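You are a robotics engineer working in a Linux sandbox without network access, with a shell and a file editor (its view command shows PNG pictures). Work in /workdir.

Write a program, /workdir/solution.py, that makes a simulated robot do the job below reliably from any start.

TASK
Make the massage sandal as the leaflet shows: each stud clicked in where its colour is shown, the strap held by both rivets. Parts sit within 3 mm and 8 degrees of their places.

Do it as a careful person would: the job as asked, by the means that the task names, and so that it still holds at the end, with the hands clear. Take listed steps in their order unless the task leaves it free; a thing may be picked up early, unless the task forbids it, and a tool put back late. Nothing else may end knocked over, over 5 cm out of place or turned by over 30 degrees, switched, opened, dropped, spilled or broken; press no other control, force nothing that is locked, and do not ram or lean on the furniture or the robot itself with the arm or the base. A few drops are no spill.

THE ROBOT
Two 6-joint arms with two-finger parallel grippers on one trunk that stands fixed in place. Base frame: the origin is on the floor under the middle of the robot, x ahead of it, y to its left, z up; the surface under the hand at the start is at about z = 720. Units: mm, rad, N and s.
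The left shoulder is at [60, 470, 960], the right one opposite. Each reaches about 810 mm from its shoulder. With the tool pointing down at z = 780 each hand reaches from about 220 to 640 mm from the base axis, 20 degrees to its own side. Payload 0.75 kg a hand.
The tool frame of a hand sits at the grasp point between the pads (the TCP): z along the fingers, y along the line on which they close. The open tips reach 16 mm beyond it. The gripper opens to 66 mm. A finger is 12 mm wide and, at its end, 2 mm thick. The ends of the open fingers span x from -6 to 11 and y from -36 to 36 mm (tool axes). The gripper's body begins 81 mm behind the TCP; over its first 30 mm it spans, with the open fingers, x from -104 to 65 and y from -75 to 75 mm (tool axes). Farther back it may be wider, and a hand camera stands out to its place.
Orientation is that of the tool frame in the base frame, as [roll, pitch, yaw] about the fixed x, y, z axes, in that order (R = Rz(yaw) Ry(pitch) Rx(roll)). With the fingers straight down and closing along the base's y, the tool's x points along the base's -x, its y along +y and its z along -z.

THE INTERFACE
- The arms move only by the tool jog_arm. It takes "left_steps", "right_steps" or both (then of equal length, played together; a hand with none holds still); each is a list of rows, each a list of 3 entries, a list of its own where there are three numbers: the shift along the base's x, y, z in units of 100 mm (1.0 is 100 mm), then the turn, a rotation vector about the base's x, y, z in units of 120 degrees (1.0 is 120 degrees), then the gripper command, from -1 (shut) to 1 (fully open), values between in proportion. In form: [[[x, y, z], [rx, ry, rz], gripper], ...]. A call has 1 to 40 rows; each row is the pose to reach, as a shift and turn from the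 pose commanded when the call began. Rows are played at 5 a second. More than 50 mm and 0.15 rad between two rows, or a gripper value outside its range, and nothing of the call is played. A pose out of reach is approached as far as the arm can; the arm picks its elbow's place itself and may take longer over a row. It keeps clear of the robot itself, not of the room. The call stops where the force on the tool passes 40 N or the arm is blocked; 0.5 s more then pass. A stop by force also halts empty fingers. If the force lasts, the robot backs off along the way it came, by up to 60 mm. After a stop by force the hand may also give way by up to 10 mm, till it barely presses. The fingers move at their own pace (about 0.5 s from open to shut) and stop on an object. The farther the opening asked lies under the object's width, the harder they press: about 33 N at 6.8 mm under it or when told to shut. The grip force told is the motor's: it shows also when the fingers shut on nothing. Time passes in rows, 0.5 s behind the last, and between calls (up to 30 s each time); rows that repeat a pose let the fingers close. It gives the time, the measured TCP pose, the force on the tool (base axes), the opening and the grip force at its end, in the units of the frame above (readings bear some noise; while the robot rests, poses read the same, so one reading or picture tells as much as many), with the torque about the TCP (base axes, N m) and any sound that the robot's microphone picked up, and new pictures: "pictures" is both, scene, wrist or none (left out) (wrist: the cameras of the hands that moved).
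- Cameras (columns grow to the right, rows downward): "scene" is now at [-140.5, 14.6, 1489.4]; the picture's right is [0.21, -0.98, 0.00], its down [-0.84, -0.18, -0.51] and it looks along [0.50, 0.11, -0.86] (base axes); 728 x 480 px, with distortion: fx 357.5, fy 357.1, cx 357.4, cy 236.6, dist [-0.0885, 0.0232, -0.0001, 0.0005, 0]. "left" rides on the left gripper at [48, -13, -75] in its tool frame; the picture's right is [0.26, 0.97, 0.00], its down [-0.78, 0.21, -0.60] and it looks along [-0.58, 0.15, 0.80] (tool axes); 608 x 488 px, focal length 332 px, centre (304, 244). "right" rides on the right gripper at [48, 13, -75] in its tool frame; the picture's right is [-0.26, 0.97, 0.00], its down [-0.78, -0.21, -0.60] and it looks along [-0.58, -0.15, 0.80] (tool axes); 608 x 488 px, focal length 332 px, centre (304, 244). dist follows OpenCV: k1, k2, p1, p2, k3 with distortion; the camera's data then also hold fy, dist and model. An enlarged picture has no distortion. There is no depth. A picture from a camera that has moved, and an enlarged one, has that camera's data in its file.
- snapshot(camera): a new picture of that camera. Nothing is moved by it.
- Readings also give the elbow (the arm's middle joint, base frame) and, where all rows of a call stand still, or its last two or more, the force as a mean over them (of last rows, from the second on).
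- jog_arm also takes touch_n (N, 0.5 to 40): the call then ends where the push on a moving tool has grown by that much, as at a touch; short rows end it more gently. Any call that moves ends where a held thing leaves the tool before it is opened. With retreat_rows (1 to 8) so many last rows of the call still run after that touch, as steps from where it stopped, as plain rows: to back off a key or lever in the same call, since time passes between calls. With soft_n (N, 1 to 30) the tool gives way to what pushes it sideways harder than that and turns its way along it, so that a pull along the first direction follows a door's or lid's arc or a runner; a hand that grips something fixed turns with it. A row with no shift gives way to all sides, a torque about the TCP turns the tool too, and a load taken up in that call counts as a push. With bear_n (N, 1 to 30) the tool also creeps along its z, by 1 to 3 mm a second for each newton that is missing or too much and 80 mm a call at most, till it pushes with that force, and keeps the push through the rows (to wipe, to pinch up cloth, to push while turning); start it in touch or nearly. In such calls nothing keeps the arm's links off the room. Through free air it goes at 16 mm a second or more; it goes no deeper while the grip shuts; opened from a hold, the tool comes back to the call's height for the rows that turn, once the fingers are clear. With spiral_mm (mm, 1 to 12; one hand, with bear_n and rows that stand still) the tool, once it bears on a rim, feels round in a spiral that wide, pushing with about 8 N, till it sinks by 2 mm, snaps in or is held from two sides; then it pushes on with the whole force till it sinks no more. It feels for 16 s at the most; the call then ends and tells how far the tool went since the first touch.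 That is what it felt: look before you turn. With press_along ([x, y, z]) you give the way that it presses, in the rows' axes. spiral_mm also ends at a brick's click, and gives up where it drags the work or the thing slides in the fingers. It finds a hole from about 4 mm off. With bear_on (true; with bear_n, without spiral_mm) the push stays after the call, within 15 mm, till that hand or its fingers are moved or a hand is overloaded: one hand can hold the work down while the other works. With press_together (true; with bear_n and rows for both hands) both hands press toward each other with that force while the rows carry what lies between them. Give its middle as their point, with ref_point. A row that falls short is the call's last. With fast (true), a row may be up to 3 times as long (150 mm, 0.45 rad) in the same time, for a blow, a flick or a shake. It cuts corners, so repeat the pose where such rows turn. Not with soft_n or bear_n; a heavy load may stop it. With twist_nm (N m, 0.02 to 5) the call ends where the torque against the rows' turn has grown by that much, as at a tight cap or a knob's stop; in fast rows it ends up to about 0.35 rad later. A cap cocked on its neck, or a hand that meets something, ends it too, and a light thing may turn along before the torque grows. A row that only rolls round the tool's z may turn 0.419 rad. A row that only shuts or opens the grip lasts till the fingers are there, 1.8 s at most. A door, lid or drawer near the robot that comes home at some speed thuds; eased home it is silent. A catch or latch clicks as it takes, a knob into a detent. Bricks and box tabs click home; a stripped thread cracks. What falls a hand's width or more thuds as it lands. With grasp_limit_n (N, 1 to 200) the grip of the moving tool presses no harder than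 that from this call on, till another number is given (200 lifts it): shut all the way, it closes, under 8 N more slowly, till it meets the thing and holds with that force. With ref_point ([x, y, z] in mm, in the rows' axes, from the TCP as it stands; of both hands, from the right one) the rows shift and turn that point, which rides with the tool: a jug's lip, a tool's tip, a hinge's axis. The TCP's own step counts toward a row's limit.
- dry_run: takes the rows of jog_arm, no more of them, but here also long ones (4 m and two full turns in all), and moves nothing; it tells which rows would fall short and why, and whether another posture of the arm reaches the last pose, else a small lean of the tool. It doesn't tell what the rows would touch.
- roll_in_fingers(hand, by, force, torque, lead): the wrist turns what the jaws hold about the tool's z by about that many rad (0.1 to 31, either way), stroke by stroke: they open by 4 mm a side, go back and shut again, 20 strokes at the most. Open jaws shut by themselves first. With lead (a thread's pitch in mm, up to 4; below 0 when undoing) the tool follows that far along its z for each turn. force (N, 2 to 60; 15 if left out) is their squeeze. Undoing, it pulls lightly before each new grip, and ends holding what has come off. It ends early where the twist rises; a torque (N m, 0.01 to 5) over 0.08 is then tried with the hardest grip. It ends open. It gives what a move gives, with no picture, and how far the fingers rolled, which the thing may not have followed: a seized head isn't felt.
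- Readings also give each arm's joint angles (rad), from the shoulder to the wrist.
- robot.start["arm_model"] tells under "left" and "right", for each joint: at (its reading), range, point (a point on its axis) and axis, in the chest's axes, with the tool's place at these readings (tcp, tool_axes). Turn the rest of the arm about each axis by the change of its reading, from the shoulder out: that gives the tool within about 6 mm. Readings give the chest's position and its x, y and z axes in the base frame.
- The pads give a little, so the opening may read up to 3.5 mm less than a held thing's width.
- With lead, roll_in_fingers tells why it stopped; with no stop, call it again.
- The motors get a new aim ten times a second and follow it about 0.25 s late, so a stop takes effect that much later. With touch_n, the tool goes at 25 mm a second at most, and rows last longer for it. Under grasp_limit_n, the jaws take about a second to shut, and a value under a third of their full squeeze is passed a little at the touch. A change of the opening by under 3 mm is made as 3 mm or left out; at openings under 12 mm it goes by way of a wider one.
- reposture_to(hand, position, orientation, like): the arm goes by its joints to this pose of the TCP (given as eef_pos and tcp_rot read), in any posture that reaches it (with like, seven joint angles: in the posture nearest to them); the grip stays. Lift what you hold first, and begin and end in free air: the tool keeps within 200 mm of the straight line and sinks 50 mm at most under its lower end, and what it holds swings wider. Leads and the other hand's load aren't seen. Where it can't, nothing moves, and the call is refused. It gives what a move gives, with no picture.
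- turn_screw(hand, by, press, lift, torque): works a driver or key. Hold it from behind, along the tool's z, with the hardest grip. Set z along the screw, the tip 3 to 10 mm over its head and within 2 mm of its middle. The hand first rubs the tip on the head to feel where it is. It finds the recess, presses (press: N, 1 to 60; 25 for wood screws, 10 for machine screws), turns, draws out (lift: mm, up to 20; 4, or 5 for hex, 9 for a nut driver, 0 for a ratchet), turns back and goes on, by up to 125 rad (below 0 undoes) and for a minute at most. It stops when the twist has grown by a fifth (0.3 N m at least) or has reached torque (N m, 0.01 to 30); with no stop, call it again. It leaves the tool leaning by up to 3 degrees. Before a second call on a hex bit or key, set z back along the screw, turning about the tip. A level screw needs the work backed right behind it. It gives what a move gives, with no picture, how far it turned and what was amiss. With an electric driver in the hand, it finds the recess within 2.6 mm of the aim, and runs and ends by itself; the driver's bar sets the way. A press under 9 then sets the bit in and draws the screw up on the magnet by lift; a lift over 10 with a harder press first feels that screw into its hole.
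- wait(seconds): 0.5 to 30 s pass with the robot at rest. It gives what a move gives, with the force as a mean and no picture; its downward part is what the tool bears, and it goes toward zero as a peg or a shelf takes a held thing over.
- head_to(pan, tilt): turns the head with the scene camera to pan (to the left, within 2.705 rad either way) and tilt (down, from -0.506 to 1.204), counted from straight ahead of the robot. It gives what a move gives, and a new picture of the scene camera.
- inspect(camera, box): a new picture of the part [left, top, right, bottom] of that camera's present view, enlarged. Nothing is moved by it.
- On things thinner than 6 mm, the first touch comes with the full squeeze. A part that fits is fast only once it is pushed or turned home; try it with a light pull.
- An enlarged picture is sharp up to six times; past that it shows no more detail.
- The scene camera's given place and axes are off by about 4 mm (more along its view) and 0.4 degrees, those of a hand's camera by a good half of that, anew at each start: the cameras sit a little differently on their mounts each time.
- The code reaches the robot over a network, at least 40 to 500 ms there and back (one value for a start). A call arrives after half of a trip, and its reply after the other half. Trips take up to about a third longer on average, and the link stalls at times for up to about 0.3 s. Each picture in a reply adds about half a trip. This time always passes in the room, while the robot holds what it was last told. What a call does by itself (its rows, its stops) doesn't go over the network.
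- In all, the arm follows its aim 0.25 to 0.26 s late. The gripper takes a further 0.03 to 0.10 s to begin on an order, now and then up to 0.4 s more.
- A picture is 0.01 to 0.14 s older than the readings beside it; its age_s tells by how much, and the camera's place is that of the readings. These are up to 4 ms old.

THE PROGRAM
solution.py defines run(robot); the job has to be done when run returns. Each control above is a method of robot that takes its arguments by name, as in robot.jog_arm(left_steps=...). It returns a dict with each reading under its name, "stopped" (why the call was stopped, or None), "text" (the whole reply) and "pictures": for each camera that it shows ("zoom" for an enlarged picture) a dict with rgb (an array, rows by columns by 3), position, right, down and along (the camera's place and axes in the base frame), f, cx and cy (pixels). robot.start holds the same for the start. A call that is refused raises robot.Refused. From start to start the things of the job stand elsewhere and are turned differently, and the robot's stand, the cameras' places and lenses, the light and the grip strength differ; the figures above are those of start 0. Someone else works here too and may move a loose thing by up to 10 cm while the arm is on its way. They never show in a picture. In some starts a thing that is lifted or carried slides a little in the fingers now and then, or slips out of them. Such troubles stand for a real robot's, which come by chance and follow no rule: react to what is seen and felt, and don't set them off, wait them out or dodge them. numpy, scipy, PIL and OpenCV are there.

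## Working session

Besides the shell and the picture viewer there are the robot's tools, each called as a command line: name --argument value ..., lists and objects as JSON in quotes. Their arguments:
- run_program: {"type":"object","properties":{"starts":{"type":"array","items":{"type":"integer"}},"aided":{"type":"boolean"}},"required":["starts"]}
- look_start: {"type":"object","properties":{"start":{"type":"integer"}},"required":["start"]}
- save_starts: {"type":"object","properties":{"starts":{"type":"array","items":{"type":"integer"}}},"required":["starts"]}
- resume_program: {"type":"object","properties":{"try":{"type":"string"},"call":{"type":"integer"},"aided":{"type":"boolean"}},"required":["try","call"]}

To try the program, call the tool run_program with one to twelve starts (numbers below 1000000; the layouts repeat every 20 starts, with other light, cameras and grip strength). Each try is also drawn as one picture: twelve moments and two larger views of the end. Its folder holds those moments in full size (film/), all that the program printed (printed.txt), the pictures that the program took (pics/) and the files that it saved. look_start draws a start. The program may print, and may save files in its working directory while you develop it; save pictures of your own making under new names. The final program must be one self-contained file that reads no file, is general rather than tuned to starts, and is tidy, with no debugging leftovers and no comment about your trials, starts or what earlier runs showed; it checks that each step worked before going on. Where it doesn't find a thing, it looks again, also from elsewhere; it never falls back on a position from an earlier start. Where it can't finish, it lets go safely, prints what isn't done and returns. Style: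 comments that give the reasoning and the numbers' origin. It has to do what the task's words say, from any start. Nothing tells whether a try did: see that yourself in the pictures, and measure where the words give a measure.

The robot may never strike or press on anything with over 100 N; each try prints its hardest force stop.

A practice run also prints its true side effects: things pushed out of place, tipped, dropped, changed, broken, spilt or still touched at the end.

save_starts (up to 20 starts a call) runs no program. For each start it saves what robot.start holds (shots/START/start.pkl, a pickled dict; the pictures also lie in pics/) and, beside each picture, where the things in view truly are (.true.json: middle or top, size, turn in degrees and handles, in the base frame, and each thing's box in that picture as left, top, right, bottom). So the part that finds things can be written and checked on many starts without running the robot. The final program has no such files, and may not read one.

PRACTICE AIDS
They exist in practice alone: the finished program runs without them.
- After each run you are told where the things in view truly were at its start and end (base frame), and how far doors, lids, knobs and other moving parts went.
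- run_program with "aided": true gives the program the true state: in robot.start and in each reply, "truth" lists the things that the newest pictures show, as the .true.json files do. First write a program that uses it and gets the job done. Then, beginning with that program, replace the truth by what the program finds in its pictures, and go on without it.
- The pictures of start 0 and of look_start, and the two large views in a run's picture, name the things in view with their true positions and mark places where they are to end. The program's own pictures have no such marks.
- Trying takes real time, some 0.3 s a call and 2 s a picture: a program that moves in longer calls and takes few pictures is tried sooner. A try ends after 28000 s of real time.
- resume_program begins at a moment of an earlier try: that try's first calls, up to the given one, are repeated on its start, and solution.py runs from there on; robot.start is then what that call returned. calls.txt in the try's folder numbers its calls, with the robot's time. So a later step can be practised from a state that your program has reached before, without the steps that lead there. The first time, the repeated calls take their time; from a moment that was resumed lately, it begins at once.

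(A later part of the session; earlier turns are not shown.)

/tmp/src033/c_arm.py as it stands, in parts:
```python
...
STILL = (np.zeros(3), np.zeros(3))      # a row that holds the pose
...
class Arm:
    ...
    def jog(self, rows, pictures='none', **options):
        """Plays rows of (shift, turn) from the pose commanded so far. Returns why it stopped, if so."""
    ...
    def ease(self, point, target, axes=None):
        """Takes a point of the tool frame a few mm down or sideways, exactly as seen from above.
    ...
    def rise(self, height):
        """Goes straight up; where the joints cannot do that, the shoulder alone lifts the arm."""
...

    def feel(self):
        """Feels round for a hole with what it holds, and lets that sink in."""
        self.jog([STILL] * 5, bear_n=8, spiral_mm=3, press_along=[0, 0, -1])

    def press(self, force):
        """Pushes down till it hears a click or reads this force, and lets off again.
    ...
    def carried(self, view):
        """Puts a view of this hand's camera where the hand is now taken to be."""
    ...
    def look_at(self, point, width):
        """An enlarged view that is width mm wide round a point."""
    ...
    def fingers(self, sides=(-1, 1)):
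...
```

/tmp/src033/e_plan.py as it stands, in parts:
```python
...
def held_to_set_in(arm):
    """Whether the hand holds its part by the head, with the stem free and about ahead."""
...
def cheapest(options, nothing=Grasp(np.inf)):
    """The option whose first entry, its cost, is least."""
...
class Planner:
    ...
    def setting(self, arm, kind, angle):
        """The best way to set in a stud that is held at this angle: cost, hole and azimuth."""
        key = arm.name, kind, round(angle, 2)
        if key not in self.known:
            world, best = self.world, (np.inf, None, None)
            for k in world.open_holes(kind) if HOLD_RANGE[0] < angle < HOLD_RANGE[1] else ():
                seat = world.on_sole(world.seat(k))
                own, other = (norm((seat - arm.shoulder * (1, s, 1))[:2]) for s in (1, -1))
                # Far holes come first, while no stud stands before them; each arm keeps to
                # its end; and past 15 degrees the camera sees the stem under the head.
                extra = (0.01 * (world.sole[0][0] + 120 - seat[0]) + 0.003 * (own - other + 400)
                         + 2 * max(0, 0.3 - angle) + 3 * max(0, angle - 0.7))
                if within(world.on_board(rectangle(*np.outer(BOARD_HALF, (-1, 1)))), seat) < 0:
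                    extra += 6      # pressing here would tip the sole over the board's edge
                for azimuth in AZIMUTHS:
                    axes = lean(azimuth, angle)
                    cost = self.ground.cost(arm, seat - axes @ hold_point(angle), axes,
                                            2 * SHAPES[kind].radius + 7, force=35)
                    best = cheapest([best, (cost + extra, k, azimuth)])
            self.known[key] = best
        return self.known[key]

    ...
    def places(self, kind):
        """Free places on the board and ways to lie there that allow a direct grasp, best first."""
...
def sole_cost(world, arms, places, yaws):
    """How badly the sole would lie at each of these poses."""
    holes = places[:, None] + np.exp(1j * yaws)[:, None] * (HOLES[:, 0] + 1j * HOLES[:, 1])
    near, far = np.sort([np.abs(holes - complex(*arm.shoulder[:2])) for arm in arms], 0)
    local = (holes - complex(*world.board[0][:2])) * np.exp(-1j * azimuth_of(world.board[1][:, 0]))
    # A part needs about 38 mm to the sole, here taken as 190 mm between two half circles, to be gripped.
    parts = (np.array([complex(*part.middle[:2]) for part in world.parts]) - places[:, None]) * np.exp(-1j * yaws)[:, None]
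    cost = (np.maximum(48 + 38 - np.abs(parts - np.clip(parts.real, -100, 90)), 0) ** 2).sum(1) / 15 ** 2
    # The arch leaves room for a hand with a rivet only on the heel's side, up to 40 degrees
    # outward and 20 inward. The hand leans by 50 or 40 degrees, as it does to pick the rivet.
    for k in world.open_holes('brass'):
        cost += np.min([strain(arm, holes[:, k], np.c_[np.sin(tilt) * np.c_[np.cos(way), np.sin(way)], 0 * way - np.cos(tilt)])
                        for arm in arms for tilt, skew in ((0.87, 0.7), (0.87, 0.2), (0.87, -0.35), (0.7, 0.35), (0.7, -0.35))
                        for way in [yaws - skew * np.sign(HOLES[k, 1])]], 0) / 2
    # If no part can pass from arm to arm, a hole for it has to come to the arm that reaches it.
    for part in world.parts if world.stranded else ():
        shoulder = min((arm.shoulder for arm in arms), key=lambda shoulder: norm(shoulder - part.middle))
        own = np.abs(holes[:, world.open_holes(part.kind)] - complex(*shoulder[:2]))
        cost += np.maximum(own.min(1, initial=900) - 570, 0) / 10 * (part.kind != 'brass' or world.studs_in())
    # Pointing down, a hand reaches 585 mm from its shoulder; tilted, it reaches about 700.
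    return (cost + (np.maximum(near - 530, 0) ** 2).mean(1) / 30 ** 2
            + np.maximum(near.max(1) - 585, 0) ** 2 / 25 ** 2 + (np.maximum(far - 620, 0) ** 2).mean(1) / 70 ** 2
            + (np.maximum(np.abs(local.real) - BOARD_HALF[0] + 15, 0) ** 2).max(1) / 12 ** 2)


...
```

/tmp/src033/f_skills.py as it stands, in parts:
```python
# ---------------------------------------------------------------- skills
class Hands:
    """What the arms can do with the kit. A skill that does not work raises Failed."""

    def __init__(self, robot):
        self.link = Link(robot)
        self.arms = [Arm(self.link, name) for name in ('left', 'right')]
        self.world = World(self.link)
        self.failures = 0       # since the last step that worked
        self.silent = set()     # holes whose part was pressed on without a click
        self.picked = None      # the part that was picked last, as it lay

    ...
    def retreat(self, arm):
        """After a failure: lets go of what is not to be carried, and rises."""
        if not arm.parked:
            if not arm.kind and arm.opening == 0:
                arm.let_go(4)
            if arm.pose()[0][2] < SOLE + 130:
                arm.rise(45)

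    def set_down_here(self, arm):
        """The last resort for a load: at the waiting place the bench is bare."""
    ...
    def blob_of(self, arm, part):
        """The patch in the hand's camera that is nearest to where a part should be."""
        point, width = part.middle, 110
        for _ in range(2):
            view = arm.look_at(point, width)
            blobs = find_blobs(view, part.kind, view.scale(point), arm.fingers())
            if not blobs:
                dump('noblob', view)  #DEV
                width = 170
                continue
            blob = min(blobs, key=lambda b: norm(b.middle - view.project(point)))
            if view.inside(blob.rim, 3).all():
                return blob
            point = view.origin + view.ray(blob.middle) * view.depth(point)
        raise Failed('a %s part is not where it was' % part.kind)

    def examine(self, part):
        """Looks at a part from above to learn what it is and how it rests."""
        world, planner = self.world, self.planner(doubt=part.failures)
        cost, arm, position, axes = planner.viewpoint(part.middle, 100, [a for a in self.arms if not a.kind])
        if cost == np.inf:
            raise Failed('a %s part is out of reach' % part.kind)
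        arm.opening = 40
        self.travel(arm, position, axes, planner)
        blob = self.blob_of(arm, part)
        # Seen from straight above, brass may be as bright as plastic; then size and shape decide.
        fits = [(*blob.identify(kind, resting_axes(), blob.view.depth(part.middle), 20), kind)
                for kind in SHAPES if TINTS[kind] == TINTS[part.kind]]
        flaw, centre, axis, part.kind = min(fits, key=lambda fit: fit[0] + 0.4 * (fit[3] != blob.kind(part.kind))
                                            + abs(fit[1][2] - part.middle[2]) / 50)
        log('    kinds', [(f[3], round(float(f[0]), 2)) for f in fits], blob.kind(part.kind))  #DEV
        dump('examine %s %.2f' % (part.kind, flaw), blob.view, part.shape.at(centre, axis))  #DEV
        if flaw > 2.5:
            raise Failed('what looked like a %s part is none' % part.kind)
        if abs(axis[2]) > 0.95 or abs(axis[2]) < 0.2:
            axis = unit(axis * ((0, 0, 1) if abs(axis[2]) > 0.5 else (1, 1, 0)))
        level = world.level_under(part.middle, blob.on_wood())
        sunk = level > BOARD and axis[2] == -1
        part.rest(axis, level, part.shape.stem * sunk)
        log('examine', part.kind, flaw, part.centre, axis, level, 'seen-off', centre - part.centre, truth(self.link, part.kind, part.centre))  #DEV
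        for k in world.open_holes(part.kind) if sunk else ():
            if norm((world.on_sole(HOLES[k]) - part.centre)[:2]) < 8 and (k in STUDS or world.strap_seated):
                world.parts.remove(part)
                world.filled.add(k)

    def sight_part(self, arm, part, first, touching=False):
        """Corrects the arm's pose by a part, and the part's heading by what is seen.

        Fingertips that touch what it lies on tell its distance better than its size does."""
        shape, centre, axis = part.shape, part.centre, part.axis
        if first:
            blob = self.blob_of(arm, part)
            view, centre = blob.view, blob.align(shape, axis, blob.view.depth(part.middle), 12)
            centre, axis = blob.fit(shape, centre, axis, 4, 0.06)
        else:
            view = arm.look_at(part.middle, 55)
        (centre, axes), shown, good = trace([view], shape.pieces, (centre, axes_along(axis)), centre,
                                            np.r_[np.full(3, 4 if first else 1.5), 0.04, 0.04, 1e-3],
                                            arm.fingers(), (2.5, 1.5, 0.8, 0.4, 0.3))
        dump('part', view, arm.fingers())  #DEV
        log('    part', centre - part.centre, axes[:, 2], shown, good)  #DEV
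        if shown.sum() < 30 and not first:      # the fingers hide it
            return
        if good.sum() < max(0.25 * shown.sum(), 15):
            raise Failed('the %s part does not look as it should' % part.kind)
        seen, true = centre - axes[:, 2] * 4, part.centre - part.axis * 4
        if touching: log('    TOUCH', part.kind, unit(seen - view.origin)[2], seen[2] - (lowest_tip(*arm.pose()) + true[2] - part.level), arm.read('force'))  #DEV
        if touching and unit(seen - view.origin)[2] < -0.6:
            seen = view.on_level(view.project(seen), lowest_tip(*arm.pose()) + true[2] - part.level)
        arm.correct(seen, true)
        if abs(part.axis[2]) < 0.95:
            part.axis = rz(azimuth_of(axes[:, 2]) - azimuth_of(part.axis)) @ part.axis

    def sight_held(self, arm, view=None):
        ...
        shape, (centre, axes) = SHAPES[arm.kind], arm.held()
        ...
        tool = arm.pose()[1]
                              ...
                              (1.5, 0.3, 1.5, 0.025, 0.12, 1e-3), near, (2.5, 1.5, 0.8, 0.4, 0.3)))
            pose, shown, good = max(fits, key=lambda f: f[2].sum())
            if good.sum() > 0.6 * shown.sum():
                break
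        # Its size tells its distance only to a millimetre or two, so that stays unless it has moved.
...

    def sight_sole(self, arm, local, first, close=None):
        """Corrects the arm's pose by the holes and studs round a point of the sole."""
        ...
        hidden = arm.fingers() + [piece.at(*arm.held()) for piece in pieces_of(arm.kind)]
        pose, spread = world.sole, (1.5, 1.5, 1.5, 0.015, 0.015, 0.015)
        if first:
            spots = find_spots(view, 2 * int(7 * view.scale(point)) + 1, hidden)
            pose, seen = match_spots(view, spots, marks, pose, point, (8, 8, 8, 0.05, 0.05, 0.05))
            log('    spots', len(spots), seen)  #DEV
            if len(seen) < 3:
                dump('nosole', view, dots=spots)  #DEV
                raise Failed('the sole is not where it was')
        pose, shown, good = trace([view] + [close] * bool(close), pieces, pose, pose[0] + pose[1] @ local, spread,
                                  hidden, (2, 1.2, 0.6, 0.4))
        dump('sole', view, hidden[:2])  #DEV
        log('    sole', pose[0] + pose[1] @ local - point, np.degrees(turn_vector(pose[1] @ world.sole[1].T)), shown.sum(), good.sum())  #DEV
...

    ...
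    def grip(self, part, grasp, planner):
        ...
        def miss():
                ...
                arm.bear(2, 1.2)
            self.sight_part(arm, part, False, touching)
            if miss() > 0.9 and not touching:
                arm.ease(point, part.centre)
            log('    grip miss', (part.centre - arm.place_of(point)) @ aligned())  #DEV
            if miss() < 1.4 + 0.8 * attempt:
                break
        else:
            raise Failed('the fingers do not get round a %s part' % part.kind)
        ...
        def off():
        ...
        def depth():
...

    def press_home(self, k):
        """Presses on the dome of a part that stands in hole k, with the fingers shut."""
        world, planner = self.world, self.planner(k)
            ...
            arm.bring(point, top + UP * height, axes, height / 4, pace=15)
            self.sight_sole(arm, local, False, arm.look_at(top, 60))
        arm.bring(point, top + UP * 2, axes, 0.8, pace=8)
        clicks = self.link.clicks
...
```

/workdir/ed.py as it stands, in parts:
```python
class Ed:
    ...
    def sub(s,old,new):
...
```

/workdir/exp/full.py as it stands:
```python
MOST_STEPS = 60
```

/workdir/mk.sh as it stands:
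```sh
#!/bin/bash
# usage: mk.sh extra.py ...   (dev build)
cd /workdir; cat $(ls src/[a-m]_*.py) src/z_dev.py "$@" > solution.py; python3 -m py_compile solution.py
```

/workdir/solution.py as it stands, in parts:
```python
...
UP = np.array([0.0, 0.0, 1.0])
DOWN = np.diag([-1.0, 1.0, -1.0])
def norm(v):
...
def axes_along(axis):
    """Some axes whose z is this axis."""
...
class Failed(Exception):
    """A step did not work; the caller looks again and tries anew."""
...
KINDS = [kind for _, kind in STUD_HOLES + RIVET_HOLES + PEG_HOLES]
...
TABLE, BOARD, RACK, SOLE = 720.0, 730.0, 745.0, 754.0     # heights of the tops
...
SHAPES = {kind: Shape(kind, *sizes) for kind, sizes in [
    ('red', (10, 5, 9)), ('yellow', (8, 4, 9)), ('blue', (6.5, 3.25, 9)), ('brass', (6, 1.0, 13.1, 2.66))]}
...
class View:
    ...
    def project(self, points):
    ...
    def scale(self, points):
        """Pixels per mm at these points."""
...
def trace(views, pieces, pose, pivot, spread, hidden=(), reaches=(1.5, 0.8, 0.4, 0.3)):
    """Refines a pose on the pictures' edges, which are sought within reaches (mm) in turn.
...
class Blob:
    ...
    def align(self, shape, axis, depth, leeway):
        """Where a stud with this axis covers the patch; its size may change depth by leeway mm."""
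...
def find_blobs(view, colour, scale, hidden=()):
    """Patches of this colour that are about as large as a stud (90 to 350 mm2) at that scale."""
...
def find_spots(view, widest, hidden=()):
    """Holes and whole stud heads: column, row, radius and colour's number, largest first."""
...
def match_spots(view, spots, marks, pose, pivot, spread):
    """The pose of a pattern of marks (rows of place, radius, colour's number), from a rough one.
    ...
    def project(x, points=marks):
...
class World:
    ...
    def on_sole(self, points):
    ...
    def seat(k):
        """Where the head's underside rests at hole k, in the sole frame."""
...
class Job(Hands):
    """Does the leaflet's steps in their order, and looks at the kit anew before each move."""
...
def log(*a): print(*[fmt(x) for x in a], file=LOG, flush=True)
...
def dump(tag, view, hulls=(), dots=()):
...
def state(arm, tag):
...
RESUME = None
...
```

View /workdir/v/a.png

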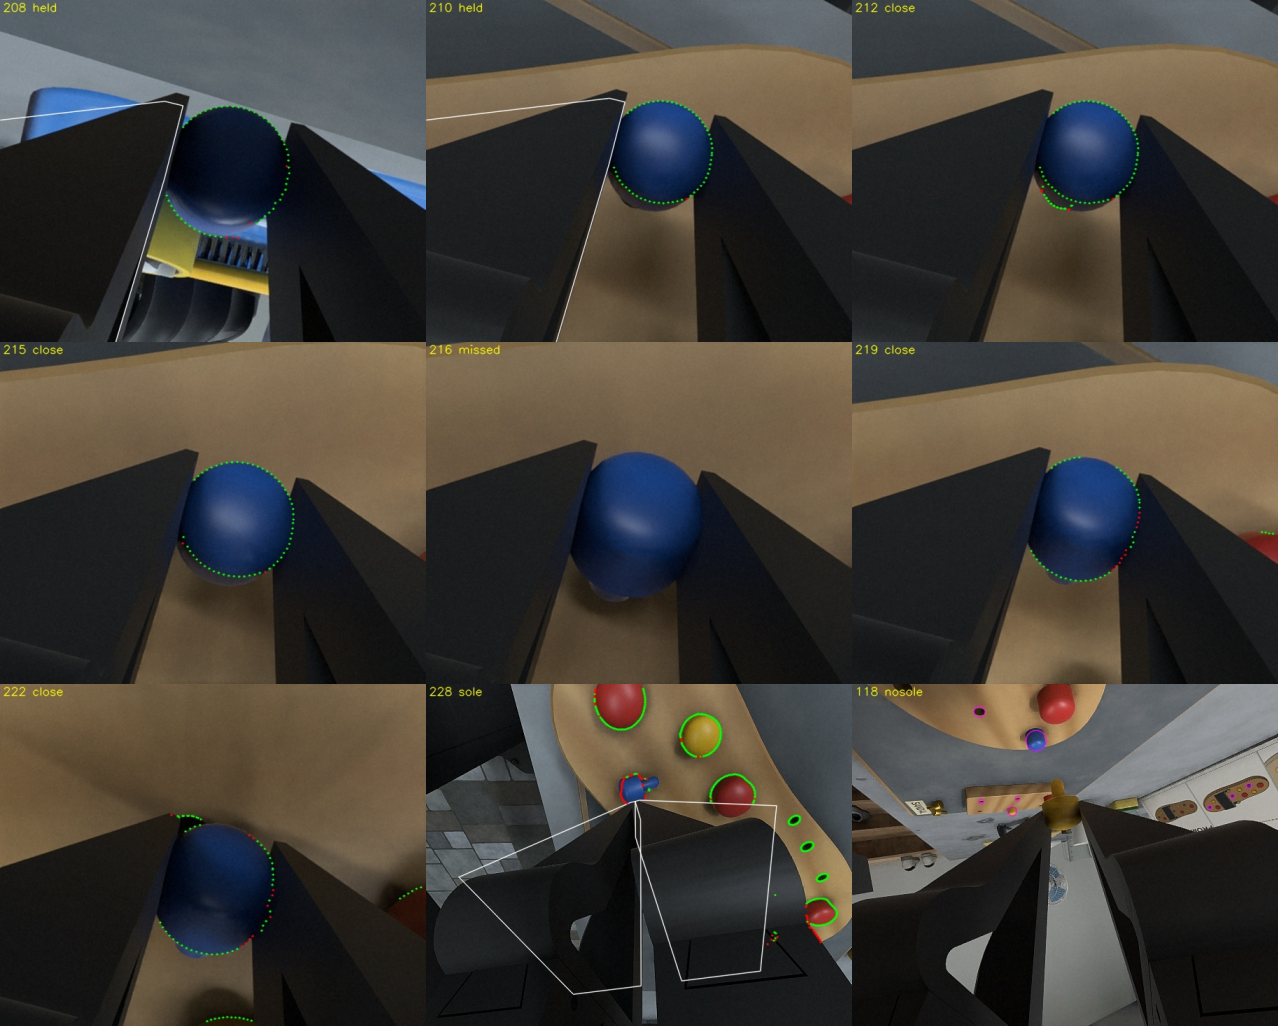

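```bash
cd /workdir && cat > /tmp/e.py <<'E'
from ed import Ed
with Ed('src/f_skills.py') as e:
    e.sub("""        shape, centre, axis = part.shape, part.centre, part.axis
        if first:
            blob = self.blob_of(arm, part)
            view, centre = blob.view, blob.align(shape, axis, blob.view.depth(part.middle), 12)
            centre, axis = blob.fit(shape, centre, axis, 4, 0.06)
        else:
            view = arm.look_at(part.middle, 55)
        (centre, axes), shown, good = trace([view], shape.pieces, (centre, axes_along(axis)), centre,
                                            np.r_[np.full(3, 4 if first else 1.5), 0.04, 0.04, 1e-3],
                                            arm.fingers(), (2.5, 1.5, 0.8, 0.4, 0.3))
""","""        shape, blob = part.shape, self.blob_of(arm, part) if first else None
        view = blob.view if first else arm.look_at(part.middle, 55)

        def fit(centre, axis):
            return trace([view], shape.pieces, (centre, axes_along(axis)), centre,
                         np.r_[np.full(3, 4 if first else 1.5), 0.04, 0.04, 1e-3], arm.fingers(), (2.5, 1.5, 0.8, 0.4, 0.3))

        fits = [] if first else [fit(part.centre, part.axis)]
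        if not first and fits[0][2].sum() < 0.75 * fits[0][1].sum():    # play in the joints can shift the hand by 6 mm
            blob = nearest_blob(view, part, arm.fingers(), 14)
        if blob:
            centre = blob.align(shape, part.axis, view.depth(part.middle), 12 if first else 3)
            fits.append(fit(*blob.fit(shape, centre, part.axis, 4 if first else 2, 0.06)))
        (centre, axes), shown, good = max(fits, key=lambda f: f[2].sum())
""")
    e.sub("""            blobs = find_blobs(view, part.kind, view.scale(point), arm.fingers())
            if not blobs:
                dump('noblob', view)  #DEV
                width = 170
                continue
            blob = min(blobs, key=lambda b: norm(b.middle - view.project(point)))
""","""            blob = nearest_blob(view, part, arm.fingers(), width)
            if not blob:
                dump('noblob', view)  #DEV
                width = 170
                continue
""")
    e.sub("""class Hands:
""","""def nearest_blob(view, part, hidden, reach):
    \"\"\"The patch of a part's colour nearest to where the part should be, if one is within reach (mm).\"\"\"
    blobs = find_blobs(view, part.kind, view.scale(part.middle), hidden)
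    return cheapest([(reach, None)] + [(norm(b.middle - view.project(part.middle)) / b.scale, b) for b in blobs])[1]


class Hands:
""")
    e.sub('''"""The patch in the hand's camera that is nearest to where a part should be."""''','''"""A part's whole patch in an enlarged picture of the hand's camera."""''')
    e.sub("""            self.sight_part(arm, part, False, touching)
            if miss() > 0.9 and not touching:
                arm.ease(point, part.centre)
""","""            self.sight_part(arm, part, False, touching)
            if miss() > 2.5 and not touching:
                arm.ease(point, part.centre)
                self.sight_part(arm, part, False)
            if miss() > 0.9 and not touching:
                arm.ease(point, part.centre)
""")
    e.sub("""            pose, shown, good = max(fits, key=lambda f: f[2].sum())
            if good.sum() > 0.6 * shown.sum():
""","""            pose, shown, good = max(fits, key=lambda f: f[2].sum() + 4 * (f is fits[0]))
            if good.sum() > 0.88 * shown.sum():
""")
    e.sub("""        pose, spread = world.sole, (1.5, 1.5, 1.5, 0.015, 0.015, 0.015)
        if first:
            spots = find_spots(view, 2 * int(7 * view.scale(point)) + 1, hidden)
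            pose, seen = match_spots(view, spots, marks, pose, point, (8, 8, 8, 0.05, 0.05, 0.05))
            log('    spots', len(spots), seen)  #DEV
            if len(seen) < 3:
                dump('nosole', view, dots=spots)  #DEV
                raise Failed('the sole is not where it was')
        pose, shown, good = trace([view] + [close] * bool(close), pieces, pose, pose[0] + pose[1] @ local, spread,
                                  hidden, (2, 1.2, 0.6, 0.4))
""","""
        def fit(pose):
            return trace([view] + [close] * bool(close), pieces, pose, pose[0] + pose[1] @ local,
                         np.repeat((1.5, 0.015), 3), hidden, (2, 1.2, 0.6, 0.4))

        fits = [] if first else [fit(world.sole)]
        if first or fits[0][2].sum() < 0.55 * fits[0][1].sum():
            spots = find_spots(view, 2 * int(7 * view.scale(point)) + 1, hidden)
            pose, seen = match_spots(view, spots, marks, world.sole, point, np.repeat((8, 0.05) if first else (4, 0.03), 3))
            log('    spots', len(spots), [int(m) for m in seen])  #DEV
            fits += [fit(pose)] if len(seen) > 2 else []
        if not fits:
            dump('nosole', view, dots=spots)  #DEV
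            raise Failed('the sole is not where it was')
        pose, shown, good = max(fits, key=lambda f: f[2].sum())
""")
    e.sub("""            self.sight_sole(arm, local, False, arm.look_at(top, 60))
""","""            close = arm.look_at(top, 60)
            self.sight_sole(arm, local, False, close)
            if height > 10 and k not in self.doubted and not self.stands(arm, arm.carried(close), k):
                self.doubted.add(k)
                world.filled.discard(k)
                raise Failed('a %s part does not stand in its hole' % KINDS[k])
""")
    e.sub("""    def press_home(self, k):
""","""    def stands(self, arm, view, k):
        \"\"\"Whether a head shows upright over hole k. Pressed on, a part that has toppled could shoot off.\"\"\"
        world, shape = self.world, SHAPES[KINDS[k]]
        centre = world.on_sole(world.seat(k) + UP * 2)
        pose, shown, good = trace([view], shape.pieces[:1], (centre, DOWN), centre, (0.7, 0.7, 2, 0.03, 0.03, 1e-3),
                                  arm.fingers(), (2.5, 1.5, 0.8, 0.4))
        dump('stands', view)  #DEV
        log('    STANDS', KINDS[k], shown, good, pose[0] - centre)  #DEV
        return good.sum() >= 0.55 * shown.sum() and norm((pose[0] - centre)[:2]) < 3

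    def press_home(self, k):
""")
    e.sub("""        self.picked = None ""","""        self.doubted = set()    # holes whose part seemed not to stand in them
        self.picked = None """)
    e.sub("""        world.filled.add(k)
        if self.link.clicks == clicks:
            arm.press(26)""","""        world.filled.add(k)
        self.doubted.discard(k)
        self.silent.discard(k)
        if self.link.clicks == clicks:
            arm.press(26)""")
    e.sub("""        arm.rise(45)
        if held_to_set_in(arm):
""","""        level = arm.pose()[0][2]
        for _ in range(3):
            arm.rise(45)
            if arm.pose()[0][2] > level + 20:
                break
            arm.give_way()      # pushed sideways, a stem jams in the rack
            state(arm, 'JAMMED')  #DEV
        if held_to_set_in(arm):
""")
with Ed('src/c_arm.py') as e:
    e.sub("""    def feel(self):
""","""    def give_way(self):
        self.jog([STILL] * 10, soft_n=2)

    def feel(self):
""")
with Ed('src/e_plan.py') as e:
    e.sub("+ 2 * max(0, 0.3 - angle)","+ 4 * max(0, 0.3 - angle)")
    e.sub("""    parts = (np.array([complex(*part.middle[:2]) for part in world.parts]) - places[:, None]) * np.exp(-1j * yaws)[:, None]
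""","""    parts = np.array([complex(*part.middle[:2]) for part in world.parts if part.level < SOLE])
    parts = (parts - places[:, None]) * np.exp(-1j * yaws)[:, None]
""")
E
PYTHONPATH=. python3 /tmp/e.py
cat > exp/jam.py <<'E'
def run(robot):
    robot.start={**pickle.loads(__import__('base64').b64decode(RESUME))[1], **robot.start}
    job = Job(robot); arm=job.arms[1]; arm.opening=0
    state(arm,'start'); arm.give_way(); state(arm,'gave'); arm.rise(45); state(arm,'rose')
E
cat rs.sh; ./rs.sh 033_start23 434 1 exp/jam.py; tail -5 solution.py | cut -c1-100
```

```text
#!/bin/bash
# usage: rs.sh run call steps [extra.py]  -> dev build that resumes from that checkpoint
cd /workdir; d=$(ls -d runs/*$1* | tail -1)
echo "RESUME = '$(base64 -w0 $d/ck$2.pkl)'
MOST_STEPS = $3" > exp/_r.py; ./mk.sh exp/_r.py $4; echo $d
runs/033_start23
MOST_STEPS = 1
def run(robot):
    robot.start={**pickle.loads(__import__('base64').b64decode(RESUME))[1], **robot.start}
    job = Job(robot); arm=job.arms[1]; arm.opening=0
    state(arm,'start'); arm.give_way(); state(arm,'gave'); arm.rise(45); state(arm,'rose')
```

resume_program --try "033_start23" --call 452 --aided true

```text
start 23: the program ran to its end; ended at 949 s after 2 calls; force stops 0; side effects: massage stud4 is still touched; picture: runs/034_start23/film.png
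truly, at the start (base frame, mm): wooden sandal sole middle [539.0, -217.0, 742.0], turned -59.0 degrees; black sandal strap middle [311.0, -166.0, 763.0], turned 83.0 degrees; large red massage stud middle [395.0, -26.0, 741.0], turned 108.0 degrees; medium yellow massage stud middle [329.0, 35.0, 738.0], turned -56.0 degrees; small blue massage stud middle [420.0, -410.0, 746.0], turned -90.0 degrees; large red massage stud middle [470.0, -410.0, 747.0], turned -90.0 degrees; medium yellow massage stud middle [470.0, 10.0, 746.0], turned -90.0 degrees; small blue massage stud middle [297.0, -29.0, 736.0], turned 19.0 degrees; medium yellow massage stud middle [509.0, -469.0, 738.0], turned 0.0 degrees; large red massage stud middle [437.0, 189.0, 730.0], turned 61.0 degrees; medium yellow massage stud middle [420.0, -460.0, 746.0], turned -90.0 degrees; small blue massage stud middle [392.0, 107.0, 736.0], turned -88.0 degrees; brass rivet middle [311.0, -443.0, 736.0], turned -60.0 degrees; brass rivet middle [315.0, -477.0, 736.0], turned 53.0 degrees; grey work board middle [410.0, -200.0, 732.0], turned -90.0 degrees; cream brush cup middle [610.0, -570.0, 768.0], turned -90.0 degrees
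truly, at the end (base frame, mm): wooden sandal sole middle [334.0, -135.0, 742.0], turned -62.0 degrees; black sandal strap middle [480.0, -701.0, 753.0], turned 123.0 degrees; large red massage stud middle [394.0, -198.0, 756.0], turned 149.0 degrees; medium yellow massage stud middle [356.0, -215.0, 756.0], turned 121.0 degrees; small blue massage stud middle [331.0, -135.0, 755.0], turned -117.0 degrees; large red massage stud middle [328.0, -90.0, 756.0], turned -84.0 degrees; medium yellow massage stud middle [476.0, 17.0, 844.0], turned -88.0 degrees; small blue massage stud middle [392.0, -233.0, 755.0], turned 76.0 degrees; medium yellow massage stud middle [507.0, -472.0, 738.0], turned 1.0 degrees; large red massage stud middle [437.0, 189.0, 730.0], turned 61.0 degrees; medium yellow massage stud middle [350.0, -169.0, 756.0], turned -63.0 degrees; small blue massage stud middle [385.0, 104.0, 737.0], turned -87.0 degrees; brass rivet middle [309.0, -448.0, 736.0], turned -59.0 degrees; brass rivet middle [313.0, -481.0, 736.0], turned 53.0 degrees; grey work board middle [405.0, -204.0, 732.0], turned -90.0 degrees; pale blue toothbrush middle [715.0, 91.0, 727.0], turned 95.0 degrees
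```

```bash
cd /workdir && cat runs/034_start23/log.txt; for r in 20 21 22 23 24 26; do grep "^board" runs/033_start$r/log.txt | awk '{printf "%d,%d ", substr($3,2), $4}' | tr ' ' '\n' | uniq | tr '\n' ' '; echo; done
```

```text
  [start] 943.6 [465.0, 5.1, 772.0] F [11.7, 13.9, -14.2] w 14.3  
  [gave] 946.3 [472.0, 12.4, 806.8] F [0.1, 0.0, -2.7] w 14.3  
  [rose] 948.6 [475.9, 15.5, 865.8] F [2.3, 2.7, -2.8] w 14.3  
464,92 464,94 464,93 464,94 465,93 
404,0 
402,13 402,12 402,13 
414,-208 413,-208 414,-208 414,-210 414,-212 408,-215 
412,52 411,52 412,52 411,52 412,52 
465,-41 465,-42 465,-41 465,-42 
```

```bash
cd /workdir && ./mk.sh exp/full.py
```

```text
(no output)
```

run_program --starts '[25,27,28,29,30,31,32,33]' --aided true

```text
start 25: the program ran to its end; ended at 1772 s after 1015 calls; force stops 1, the hardest at 52 N; side effects: none; picture: runs/035_start25/film.png
truly, at the start (base frame, mm): wooden sandal sole middle [596.0, -133.0, 742.0], turned 70.0 degrees; black sandal strap middle [392.0, -39.0, 763.0], turned -19.0 degrees; large red massage stud middle [472.0, 100.0, 747.0], turned -91.0 degrees; medium yellow massage stud middle [362.0, 169.0, 738.0], turned -58.0 degrees; small blue massage stud middle [468.0, -320.0, 746.0], turned -91.0 degrees; large red massage stud middle [588.0, -321.0, 740.0], turned 89.0 degrees; medium yellow massage stud middle [528.0, 66.0, 738.0], turned 10.0 degrees; small blue massage stud middle [359.0, 132.0, 736.0], turned -90.0 degrees; medium yellow massage stud middle [507.0, -397.0, 737.0], turned -20.0 degrees; large red massage stud middle [549.0, 193.0, 741.0], turned 79.0 degrees; medium yellow massage stud middle [454.0, -409.0, 738.0], turned -19.0 degrees;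 small blue massage stud middle [478.0, 197.0, 736.0], turned 51.0 degrees; brass rivet middle [357.0, -322.0, 736.0], turned -74.0 degrees; brass rivet middle [363.0, -390.0, 736.0], turned -69.0 degrees; grey work board middle [460.0, -110.0, 732.0], turned -91.0 degrees
truly, at the end (base frame, mm): wooden sandal sole middle [375.0, -61.0, 742.0], turned -87.0 degrees; black sandal strap middle [374.0, -86.0, 780.0], turned -87.0 degrees; large red massage stud middle [369.0, 48.0, 756.0], turned -86.0 degrees; medium yellow massage stud middle [375.0, -98.0, 756.0], turned 151.0 degrees; small blue massage stud middle [351.0, 15.0, 755.0], turned -126.0 degrees; large red massage stud middle [404.0, -143.0, 756.0], turned 46.0 degrees; medium yellow massage stud middle [352.0, -22.0, 756.0], turned -90.0 degrees; small blue massage stud middle [388.0, -175.0, 755.0], turned -75.0 degrees; medium yellow massage stud middle [388.0, 18.0, 756.0], turned -73.0 degrees; large red massage stud middle [388.0, -17.0, 756.0], turned 38.0 degrees; medium yellow massage stud middle [362.0, -143.0, 756.0], turned -88.0 degrees; small blue massage stud middle [372.0, -60.0, 755.0], turned 162.0 degrees; brass rivet middle [412.0, -55.0, 756.0], turned 122.0 degrees; brass rivet middle [334.0, -60.0, 756.0], turned 106.0 degrees
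Did not work: no part that is still needed can be taken
Did not work: no part that is still needed can be taken
Did not work: the fingers missed a yellow part
Done: ten studs and both rivets have clicked in.

start 27: the program ran to its end; ended at 2003 s after 1063 calls; force stops 0; side effects: none; picture: runs/035_start27/film.png
truly, at the start (base frame, mm): wooden sandal sole middle [541.0, -145.0, 742.0], turned -131.0 degrees; black sandal strap middle [321.0, -125.0, 763.0], turned -143.0 degrees; large red massage stud middle [417.0, 39.0, 740.0], turned 0.0 degrees; medium yellow massage stud middle [340.0, 168.0, 738.0], turned -114.0 degrees; small blue massage stud middle [420.0, -310.0, 746.0], turned -90.0 degrees; large red massage stud middle [517.0, -311.0, 741.0], turned 73.0 degrees; medium yellow massage stud middle [513.0, 135.0, 738.0], turned -65.0 degrees; small blue massage stud middle [377.0, 20.0, 736.0], turned -60.0 degrees; medium yellow massage stud middle [464.0, -396.0, 738.0], turned -86.0 degrees; large red massage stud middle [519.0, 182.0, 741.0], turned -91.0 degrees; medium yellow massage stud middle [420.0, -360.0, 746.0], turned -90.0 degrees; small blue massage stud middle [420.0, 160.0, 746.0], turned -90.0 degrees; brass rivet middle [311.0, -326.0, 736.0], turned -56.0 degrees; brass rivet middle [391.0, -399.0, 736.0], turned -8.0 degrees; grey work board middle [410.0, -100.0, 732.0], turned -90.0 degrees
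truly, at the end (base frame, mm): wooden sandal sole middle [404.0, -57.0, 742.0], turned -56.0 degrees; black sandal strap middle [415.0, -78.0, 780.0], turned -56.0 degrees; large red massage stud middle [343.0, 35.0, 756.0], turned 33.0 degrees; small blue massage stud middle [400.0, -56.0, 755.0], turned -137.0 degrees; medium yellow massage stud middle [364.0, -34.0, 756.0], turned -35.0 degrees; small blue massage stud middle [345.0, -2.0, 755.0], turned -26.0 degrees; medium yellow massage stud middle [423.0, -88.0, 756.0], turned 92.0 degrees; large red massage stud middle [393.0, -12.0, 756.0], turned -103.0 degrees; medium yellow massage stud middle [376.0, 18.0, 756.0], turned -31.0 degrees; small blue massage stud middle [473.0, -148.0, 755.0], turned 81.0 degrees; brass rivet middle [368.0, -76.0, 756.0], turned 156.0 degrees; brass rivet middle [433.0, -33.0, 756.0], turned 166.0 degrees
Did not work: a brass part did not click
Did not work: no part that is still needed can be taken
Did not work: no part that is still needed can be taken
Did not work: no part that is still needed can be taken
Did not work: no part that is still needed can be taken
Did not work: it is not where it was
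Did not work: no part that is still needed can be taken
Did not work: no part that is still needed can be taken
Did not work: no part that is still needed can be taken
Did not work: it is not where it was
Did not work: no part that is still needed can be taken
Did not work: no part that is still needed can be taken
Not done: 1 brass part(s) not clicked in

start 28: the program ran to its end; ended at 658 s after 346 calls; force stops 0; side effects: none; picture: runs/035_start28/film.png
truly, at the start (base frame, mm): wooden sandal sole middle [522.0, -50.0, 742.0], turned -90.0 degrees; black sandal strap middle [400.0, -64.0, 763.0], turned -178.0 degrees; large red massage stud middle [493.0, 123.0, 741.0], turned -145.0 degrees; medium yellow massage stud middle [335.0, 192.0, 738.0], turned 60.0 degrees; small blue massage stud middle [470.0, -260.0, 746.0], turned -90.0 degrees; large red massage stud middle [572.0, -306.0, 741.0], turned 166.0 degrees; medium yellow massage stud middle [549.0, 154.0, 738.0], turned -62.0 degrees; small blue massage stud middle [385.0, 129.0, 736.0], turned -19.0 degrees; medium yellow massage stud middle [557.0, -349.0, 738.0], turned -47.0 degrees; large red massage stud middle [529.0, 260.0, 741.0], turned 2.0 degrees; medium yellow massage stud middle [495.0, -352.0, 738.0], turned -87.0 degrees; small blue massage stud middle [439.0, 269.0, 736.0], turned 31.0 degrees; brass rivet middle [420.0, -260.0, 743.0], turned -90.0 degrees; brass rivet middle [366.0, -352.0, 736.0], turned -34.0 degrees; grey work board middle [460.0, -50.0, 732.0], turned -90.0 degrees
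truly, at the end (base frame, mm): wooden sandal sole middle [522.0, -49.0, 742.0], turned -89.0 degrees; black sandal strap middle [401.0, -64.0, 763.0], turned -178.0 degrees; large red massage stud middle [493.0, 123.0, 741.0], turned -145.0 degrees; medium yellow massage stud middle [335.0, 192.0, 738.0], turned 60.0 degrees; small blue massage stud middle [529.0, -163.0, 755.0], turned -162.0 degrees; large red massage stud middle [572.0, -306.0, 741.0], turned 166.0 degrees; medium yellow massage stud middle [549.0, 154.0, 738.0], turned -62.0 degrees; small blue massage stud middle [385.0, 129.0, 737.0], turned -19.0 degrees; medium yellow massage stud middle [557.0, -349.0, 738.0], turned -47.0 degrees; large red massage stud middle [529.0, 260.0, 741.0], turned 2.0 degrees; medium yellow massage stud middle [495.0, -352.0, 738.0], turned -87.0 degrees; small blue massage stud middle [439.0, 269.0, 736.0], turned 38.0 degrees; brass rivet middle [420.0, -260.0, 743.0], turned -90.0 degrees; brass rivet middle [366.0, -352.0, 736.0], turned -34.0 degrees
Did not work: the fingers missed the strap
Did not work: the fingers missed the strap
Did not work: the fingers missed the strap
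Did not work: the fingers missed the strap
Did not work: the fingers missed the strap
Did not work: the fingers missed the strap
Did not work: the fingers missed the strap
Did not work: the fingers missed the strap
Did not work: the fingers missed the strap
Did not work: the fingers missed the strap
Did not work: the fingers missed the strap
Did not work: the fingers missed the strap
Did not work: the fingers missed the strap
Not done: 3 red part(s) not clicked in; 4 yellow part(s) not clicked in; 2 blue part(s) not clicked in; 2 brass part(s) not clicked in; the strap is not on the sole

start 29: the program ran to its end; ended at 2654 s after 1186 calls; force stops 0; side effects: none; picture: runs/035_start29/film.png
truly, at the start (base frame, mm): wooden sandal sole middle [535.0, -190.0, 742.0], turned -174.0 degrees; black sandal strap middle [383.0, -41.0, 763.0], turned 27.0 degrees; large red massage stud middle [477.0, 108.0, 747.0], turned -90.0 degrees; medium yellow massage stud middle [316.0, 130.0, 730.0], turned 180.0 degrees; small blue massage stud middle [474.0, -312.0, 746.0], turned -90.0 degrees; large red massage stud middle [551.0, -291.0, 741.0], turned 57.0 degrees; medium yellow massage stud middle [499.0, 67.0, 738.0], turned -107.0 degrees; small blue massage stud middle [459.0, 58.0, 736.0], turned -96.0 degrees; medium yellow massage stud middle [555.0, -352.0, 738.0], turned 65.0 degrees; large red massage stud middle [527.0, 157.0, 747.0], turned -90.0 degrees; medium yellow massage stud middle [477.0, -398.0, 738.0], turned 57.0 degrees; small blue massage stud middle [483.0, 190.0, 736.0], turned 37.0 degrees; brass rivet middle [375.0, -317.0, 736.0], turned 69.0 degrees; brass rivet middle [361.0, -376.0, 736.0], turned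 64.0 degrees; grey work board middle [465.0, -102.0, 732.0], turned -90.0 degrees
truly, at the end (base frame, mm): wooden sandal sole middle [390.0, -56.0, 742.0], turned -70.0 degrees; black sandal strap middle [396.0, -79.0, 780.0], turned -70.0 degrees; large red massage stud middle [352.0, 48.0, 756.0], turned -77.0 degrees; medium yellow massage stud middle [380.0, 24.0, 756.0], turned -76.0 degrees; small blue massage stud middle [345.0, 11.0, 755.0], turned -13.0 degrees; large red massage stud middle [390.0, -9.0, 756.0], turned 141.0 degrees; medium yellow massage stud middle [356.0, -24.0, 756.0], turned -15.0 degrees; small blue massage stud middle [386.0, -55.0, 755.0], turned -111.0 degrees; medium yellow massage stud middle [401.0, -91.0, 756.0], turned -76.0 degrees; large red massage stud middle [441.0, -125.0, 756.0], turned 178.0 degrees; medium yellow massage stud middle [401.0, -138.0, 756.0], turned -73.0 degrees; small blue massage stud middle [435.0, -160.0, 755.0], turned -76.0 degrees; brass rivet middle [350.0, -66.0, 756.0], turned 148.0 degrees; brass rivet middle [423.0, -39.0, 756.0], turned 19.0 degrees
Done: ten studs and both rivets have clicked in.

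start 30: the program ran to its end; ended at 1507 s after 805 calls; force stops 0; side effects: none; picture: runs/035_start30/film.png
truly, at the start (base frame, mm): wooden sandal sole middle [477.0, 29.0, 742.0], turned 88.0 degrees; black sandal strap middle [317.0, 126.0, 763.0], turned -85.0 degrees; large red massage stud middle [420.0, 260.0, 747.0], turned -90.0 degrees; medium yellow massage stud middle [287.0, 348.0, 738.0], turned -29.0 degrees; small blue massage stud middle [420.0, -160.0, 746.0], turned -90.0 degrees; large red massage stud middle [522.0, -183.0, 741.0], turned -48.0 degrees; medium yellow massage stud middle [467.0, 222.0, 738.0], turned -37.0 degrees; small blue massage stud middle [273.0, 253.0, 736.0], turned 89.0 degrees; medium yellow massage stud middle [532.0, -236.0, 738.0], turned -55.0 degrees; large red massage stud middle [472.0, 342.0, 741.0], turned 94.0 degrees; medium yellow massage stud middle [446.0, -257.0, 738.0], turned 0.0 degrees; small blue massage stud middle [420.0, 310.0, 746.0], turned -90.0 degrees; brass rivet middle [350.0, -133.0, 736.0], turned 81.0 degrees; brass rivet middle [386.0, -278.0, 726.0], turned -88.0 degrees; grey work board middle [410.0, 50.0, 732.0], turned -90.0 degrees; pale blue toothbrush middle [715.0, 341.0, 727.0], turned 95.0 degrees
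truly, at the end (base frame, mm): wooden sandal sole middle [358.0, 7.0, 742.0], turned 131.0 degrees; black sandal strap middle [343.0, 27.0, 780.0], turned 130.0 degrees; large red massage stud middle [286.0, 55.0, 756.0], turned -144.0 degrees; medium yellow massage stud middle [401.0, -10.0, 756.0], turned 177.0 degrees; small blue massage stud middle [423.0, -40.0, 755.0], turned -124.0 degrees; large red massage stud middle [429.0, -76.0, 756.0], turned -36.0 degrees; medium yellow massage stud middle [319.0, 81.0, 756.0], turned 72.0 degrees; large red massage stud middle [374.0, -36.0, 756.0], turned -80.0 degrees; medium yellow massage stud middle [395.0, -64.0, 756.0], turned 163.0 degrees; small blue massage stud middle [279.0, 90.0, 755.0], turned -160.0 degrees; brass rivet middle [392.0, 31.0, 756.0], turned -49.0 degrees; brass rivet middle [332.0, -20.0, 756.0], turned -91.0 degrees
Done: ten studs and both rivets have clicked in.

start 31: the program ran to its end; ended at 1802 s after 886 calls; force stops 0; side effects: none; picture: runs/035_start31/film.png
truly, at the start (base frame, mm): wooden sandal sole middle [541.0, -60.0, 742.0], turned 30.0 degrees; black sandal strap middle [327.0, -162.0, 763.0], turned 98.0 degrees; large red massage stud middle [392.0, 40.0, 740.0], turned 180.0 degrees; medium yellow massage stud middle [315.0, 171.0, 738.0], turned -79.0 degrees; small blue massage stud middle [420.0, -310.0, 746.0], turned -90.0 degrees; large red massage stud middle [477.0, -257.0, 741.0], turned 171.0 degrees; medium yellow massage stud middle [529.0, 84.0, 738.0], turned -21.0 degrees; small blue massage stud middle [313.0, 57.0, 736.0], turned -73.0 degrees; medium yellow massage stud middle [502.0, -354.0, 738.0],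 turned -55.0 degrees; large red massage stud middle [510.0, 149.0, 741.0], turned 169.0 degrees; medium yellow massage stud middle [420.0, -360.0, 746.0], turned -90.0 degrees; small blue massage stud middle [420.0, 160.0, 746.0], turned -90.0 degrees; brass rivet middle [370.0, -310.0, 743.0], turned -90.0 degrees; brass rivet middle [281.0, -337.0, 736.0], turned -52.0 degrees; grey work board middle [410.0, -100.0, 732.0], turned -90.0 degrees
truly, at the end (base frame, mm): wooden sandal sole middle [393.0, -59.0, 742.0], turned -12.0 degrees; black sandal strap middle [417.0, -66.0, 780.0], turned -11.0 degrees; large red massage stud middle [354.0, -34.0, 756.0], turned 31.0 degrees; medium yellow massage stud middle [429.0, -68.0, 756.0], turned 76.0 degrees; small blue massage stud middle [506.0, -76.0, 755.0], turned -150.0 degrees; large red massage stud middle [479.0, -52.0, 756.0], turned -151.0 degrees; medium yellow massage stud middle [321.0, -25.0, 756.0], turned 77.0 degrees; small blue massage stud middle [313.0, -61.0, 755.0], turned -31.0 degrees; large red massage stud middle [286.0, -36.0, 756.0], turned 51.0 degrees; medium yellow massage stud middle [349.0, -71.0, 756.0], turned -147.0 degrees; small blue massage stud middle [391.0, -61.0, 755.0], turned -147.0 degrees; brass rivet middle [381.0, -98.0, 756.0], turned -53.0 degrees; brass rivet middle [397.0, -22.0, 756.0], turned 135.0 degrees
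Did not work: the sole does not look as it should
Did not work: the sole is not where it was
Did not work: the sole is not where it was
Did not work: it slipped out of the right hand
Done: ten studs and both rivets have clicked in.

start 32: the program ran to its end; ended at 1406 s after 747 calls; force stops 0; side effects: none; picture: runs/035_start32/film.png
truly, at the start (base frame, mm): wooden sandal sole middle [539.0, 26.0, 742.0], turned -74.0 degrees; black sandal strap middle [338.0, -32.0, 763.0], turned -138.0 degrees; large red massage stud middle [408.0, 142.0, 740.0], turned -1.0 degrees; medium yellow massage stud middle [380.0, 295.0, 738.0], turned -92.0 degrees; small blue massage stud middle [416.0, -208.0, 746.0], turned -90.0 degrees; large red massage stud middle [520.0, -228.0, 741.0], turned -44.0 degrees; medium yellow massage stud middle [537.0, 231.0, 738.0], turned -55.0 degrees; small blue massage stud middle [363.0, 157.0, 736.0], turned 39.0 degrees; medium yellow massage stud middle [466.0, -259.0, 746.0], turned -90.0 degrees; large red massage stud middle [546.0, 288.0, 741.0], turned 129.0 degrees; medium yellow massage stud middle [448.0, -297.0, 738.0], turned -37.0 degrees; small blue massage stud middle [418.0, 262.0, 746.0], turned -90.0 degrees; brass rivet middle [366.0, -208.0, 743.0], turned -90.0 degrees; brass rivet middle [351.0, -314.0, 736.0], turned -57.0 degrees; grey work board middle [407.0, 2.0, 732.0], turned -90.0 degrees
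truly, at the end (base frame, mm): wooden sandal sole middle [366.0, 46.0, 742.0], turned -42.0 degrees; black sandal strap middle [383.0, 28.0, 780.0], turned -42.0 degrees; large red massage stud middle [444.0, 9.0, 756.0], turned -137.0 degrees; medium yellow massage stud middle [320.0, 112.0, 756.0], turned -2.0 degrees; small blue massage stud middle [455.0, -25.0, 755.0], turned -153.0 degrees; large red massage stud middle [345.0, 87.0, 756.0], turned -47.0 degrees; medium yellow massage stud middle [392.0, 20.0, 756.0], turned 60.0 degrees; small blue massage stud middle [295.0, 84.0, 755.0], turned 16.0 degrees; medium yellow massage stud middle [322.0, 58.0, 756.0], turned -137.0 degrees; large red massage stud middle [284.0, 120.0, 756.0], turned 103.0 degrees; medium yellow massage stud middle [415.0, -21.0, 756.0], turned 163.0 degrees; small blue massage stud middle [363.0, 45.0, 755.0], turned -137.0 degrees; brass rivet middle [336.0, 18.0, 756.0], turned 110.0 degrees; brass rivet middle [388.0, 76.0, 756.0], turned 150.0 degrees
Done: ten studs and both rivets have clicked in.

start 33: the program ran to its end; ended at 1653 s after 835 calls; force stops 0; side effects: none; picture: runs/035_start33/film.png
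truly, at the start (base frame, mm): wooden sandal sole middle [552.0, -169.0, 742.0], turned 51.0 degrees; black sandal strap middle [353.0, -90.0, 763.0], turned -101.0 degrees; large red massage stud middle [420.0, 10.0, 747.0], turned -90.0 degrees; medium yellow massage stud middle [316.0, 82.0, 738.0], turned -73.0 degrees; small blue massage stud middle [420.0, -410.0, 746.0], turned -90.0 degrees; large red massage stud middle [525.0, -396.0, 741.0], turned 47.0 degrees; medium yellow massage stud middle [523.0, 19.0, 738.0], turned -5.0 degrees; small blue massage stud middle [350.0, -21.0, 736.0], turned -43.0 degrees; medium yellow massage stud middle [493.0, -500.0, 738.0], turned 46.0 degrees; large red massage stud middle [493.0, 94.0, 741.0], turned 0.0 degrees; medium yellow massage stud middle [440.0, -493.0, 738.0], turned -32.0 degrees; small blue massage stud middle [454.0, 106.0, 736.0], turned 42.0 degrees; brass rivet middle [394.0, -379.0, 736.0], turned 27.0 degrees; brass rivet middle [322.0, -501.0, 736.0], turned -18.0 degrees; grey work board middle [410.0, -200.0, 732.0], turned -90.0 degrees
truly, at the end (base frame, mm): wooden sandal sole middle [391.0, -117.0, 742.0], turned -12.0 degrees; black sandal strap middle [415.0, -124.0, 780.0], turned -12.0 degrees; large red massage stud middle [352.0, -93.0, 756.0], turned -27.0 degrees; medium yellow massage stud middle [347.0, -129.0, 756.0], turned -77.0 degrees; small blue massage stud middle [311.0, -120.0, 755.0], turned -111.0 degrees; large red massage stud middle [477.0, -111.0, 756.0], turned 70.0 degrees; medium yellow massage stud middle [318.0, -83.0, 756.0], turned 91.0 degrees; small blue massage stud middle [504.0, -135.0, 755.0], turned 178.0 degrees; large red massage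 stud middle [283.0, -95.0, 756.0], turned -16.0 degrees; medium yellow massage stud middle [427.0, -127.0, 756.0], turned 164.0 degrees; small blue massage stud middle [389.0, -120.0, 755.0], turned -71.0 degrees; brass rivet middle [395.0, -80.0, 756.0], turned 159.0 degrees; brass rivet middle [379.0, -156.0, 756.0], turned 166.0 degrees
Done: ten studs and both rivets have clicked in.
```

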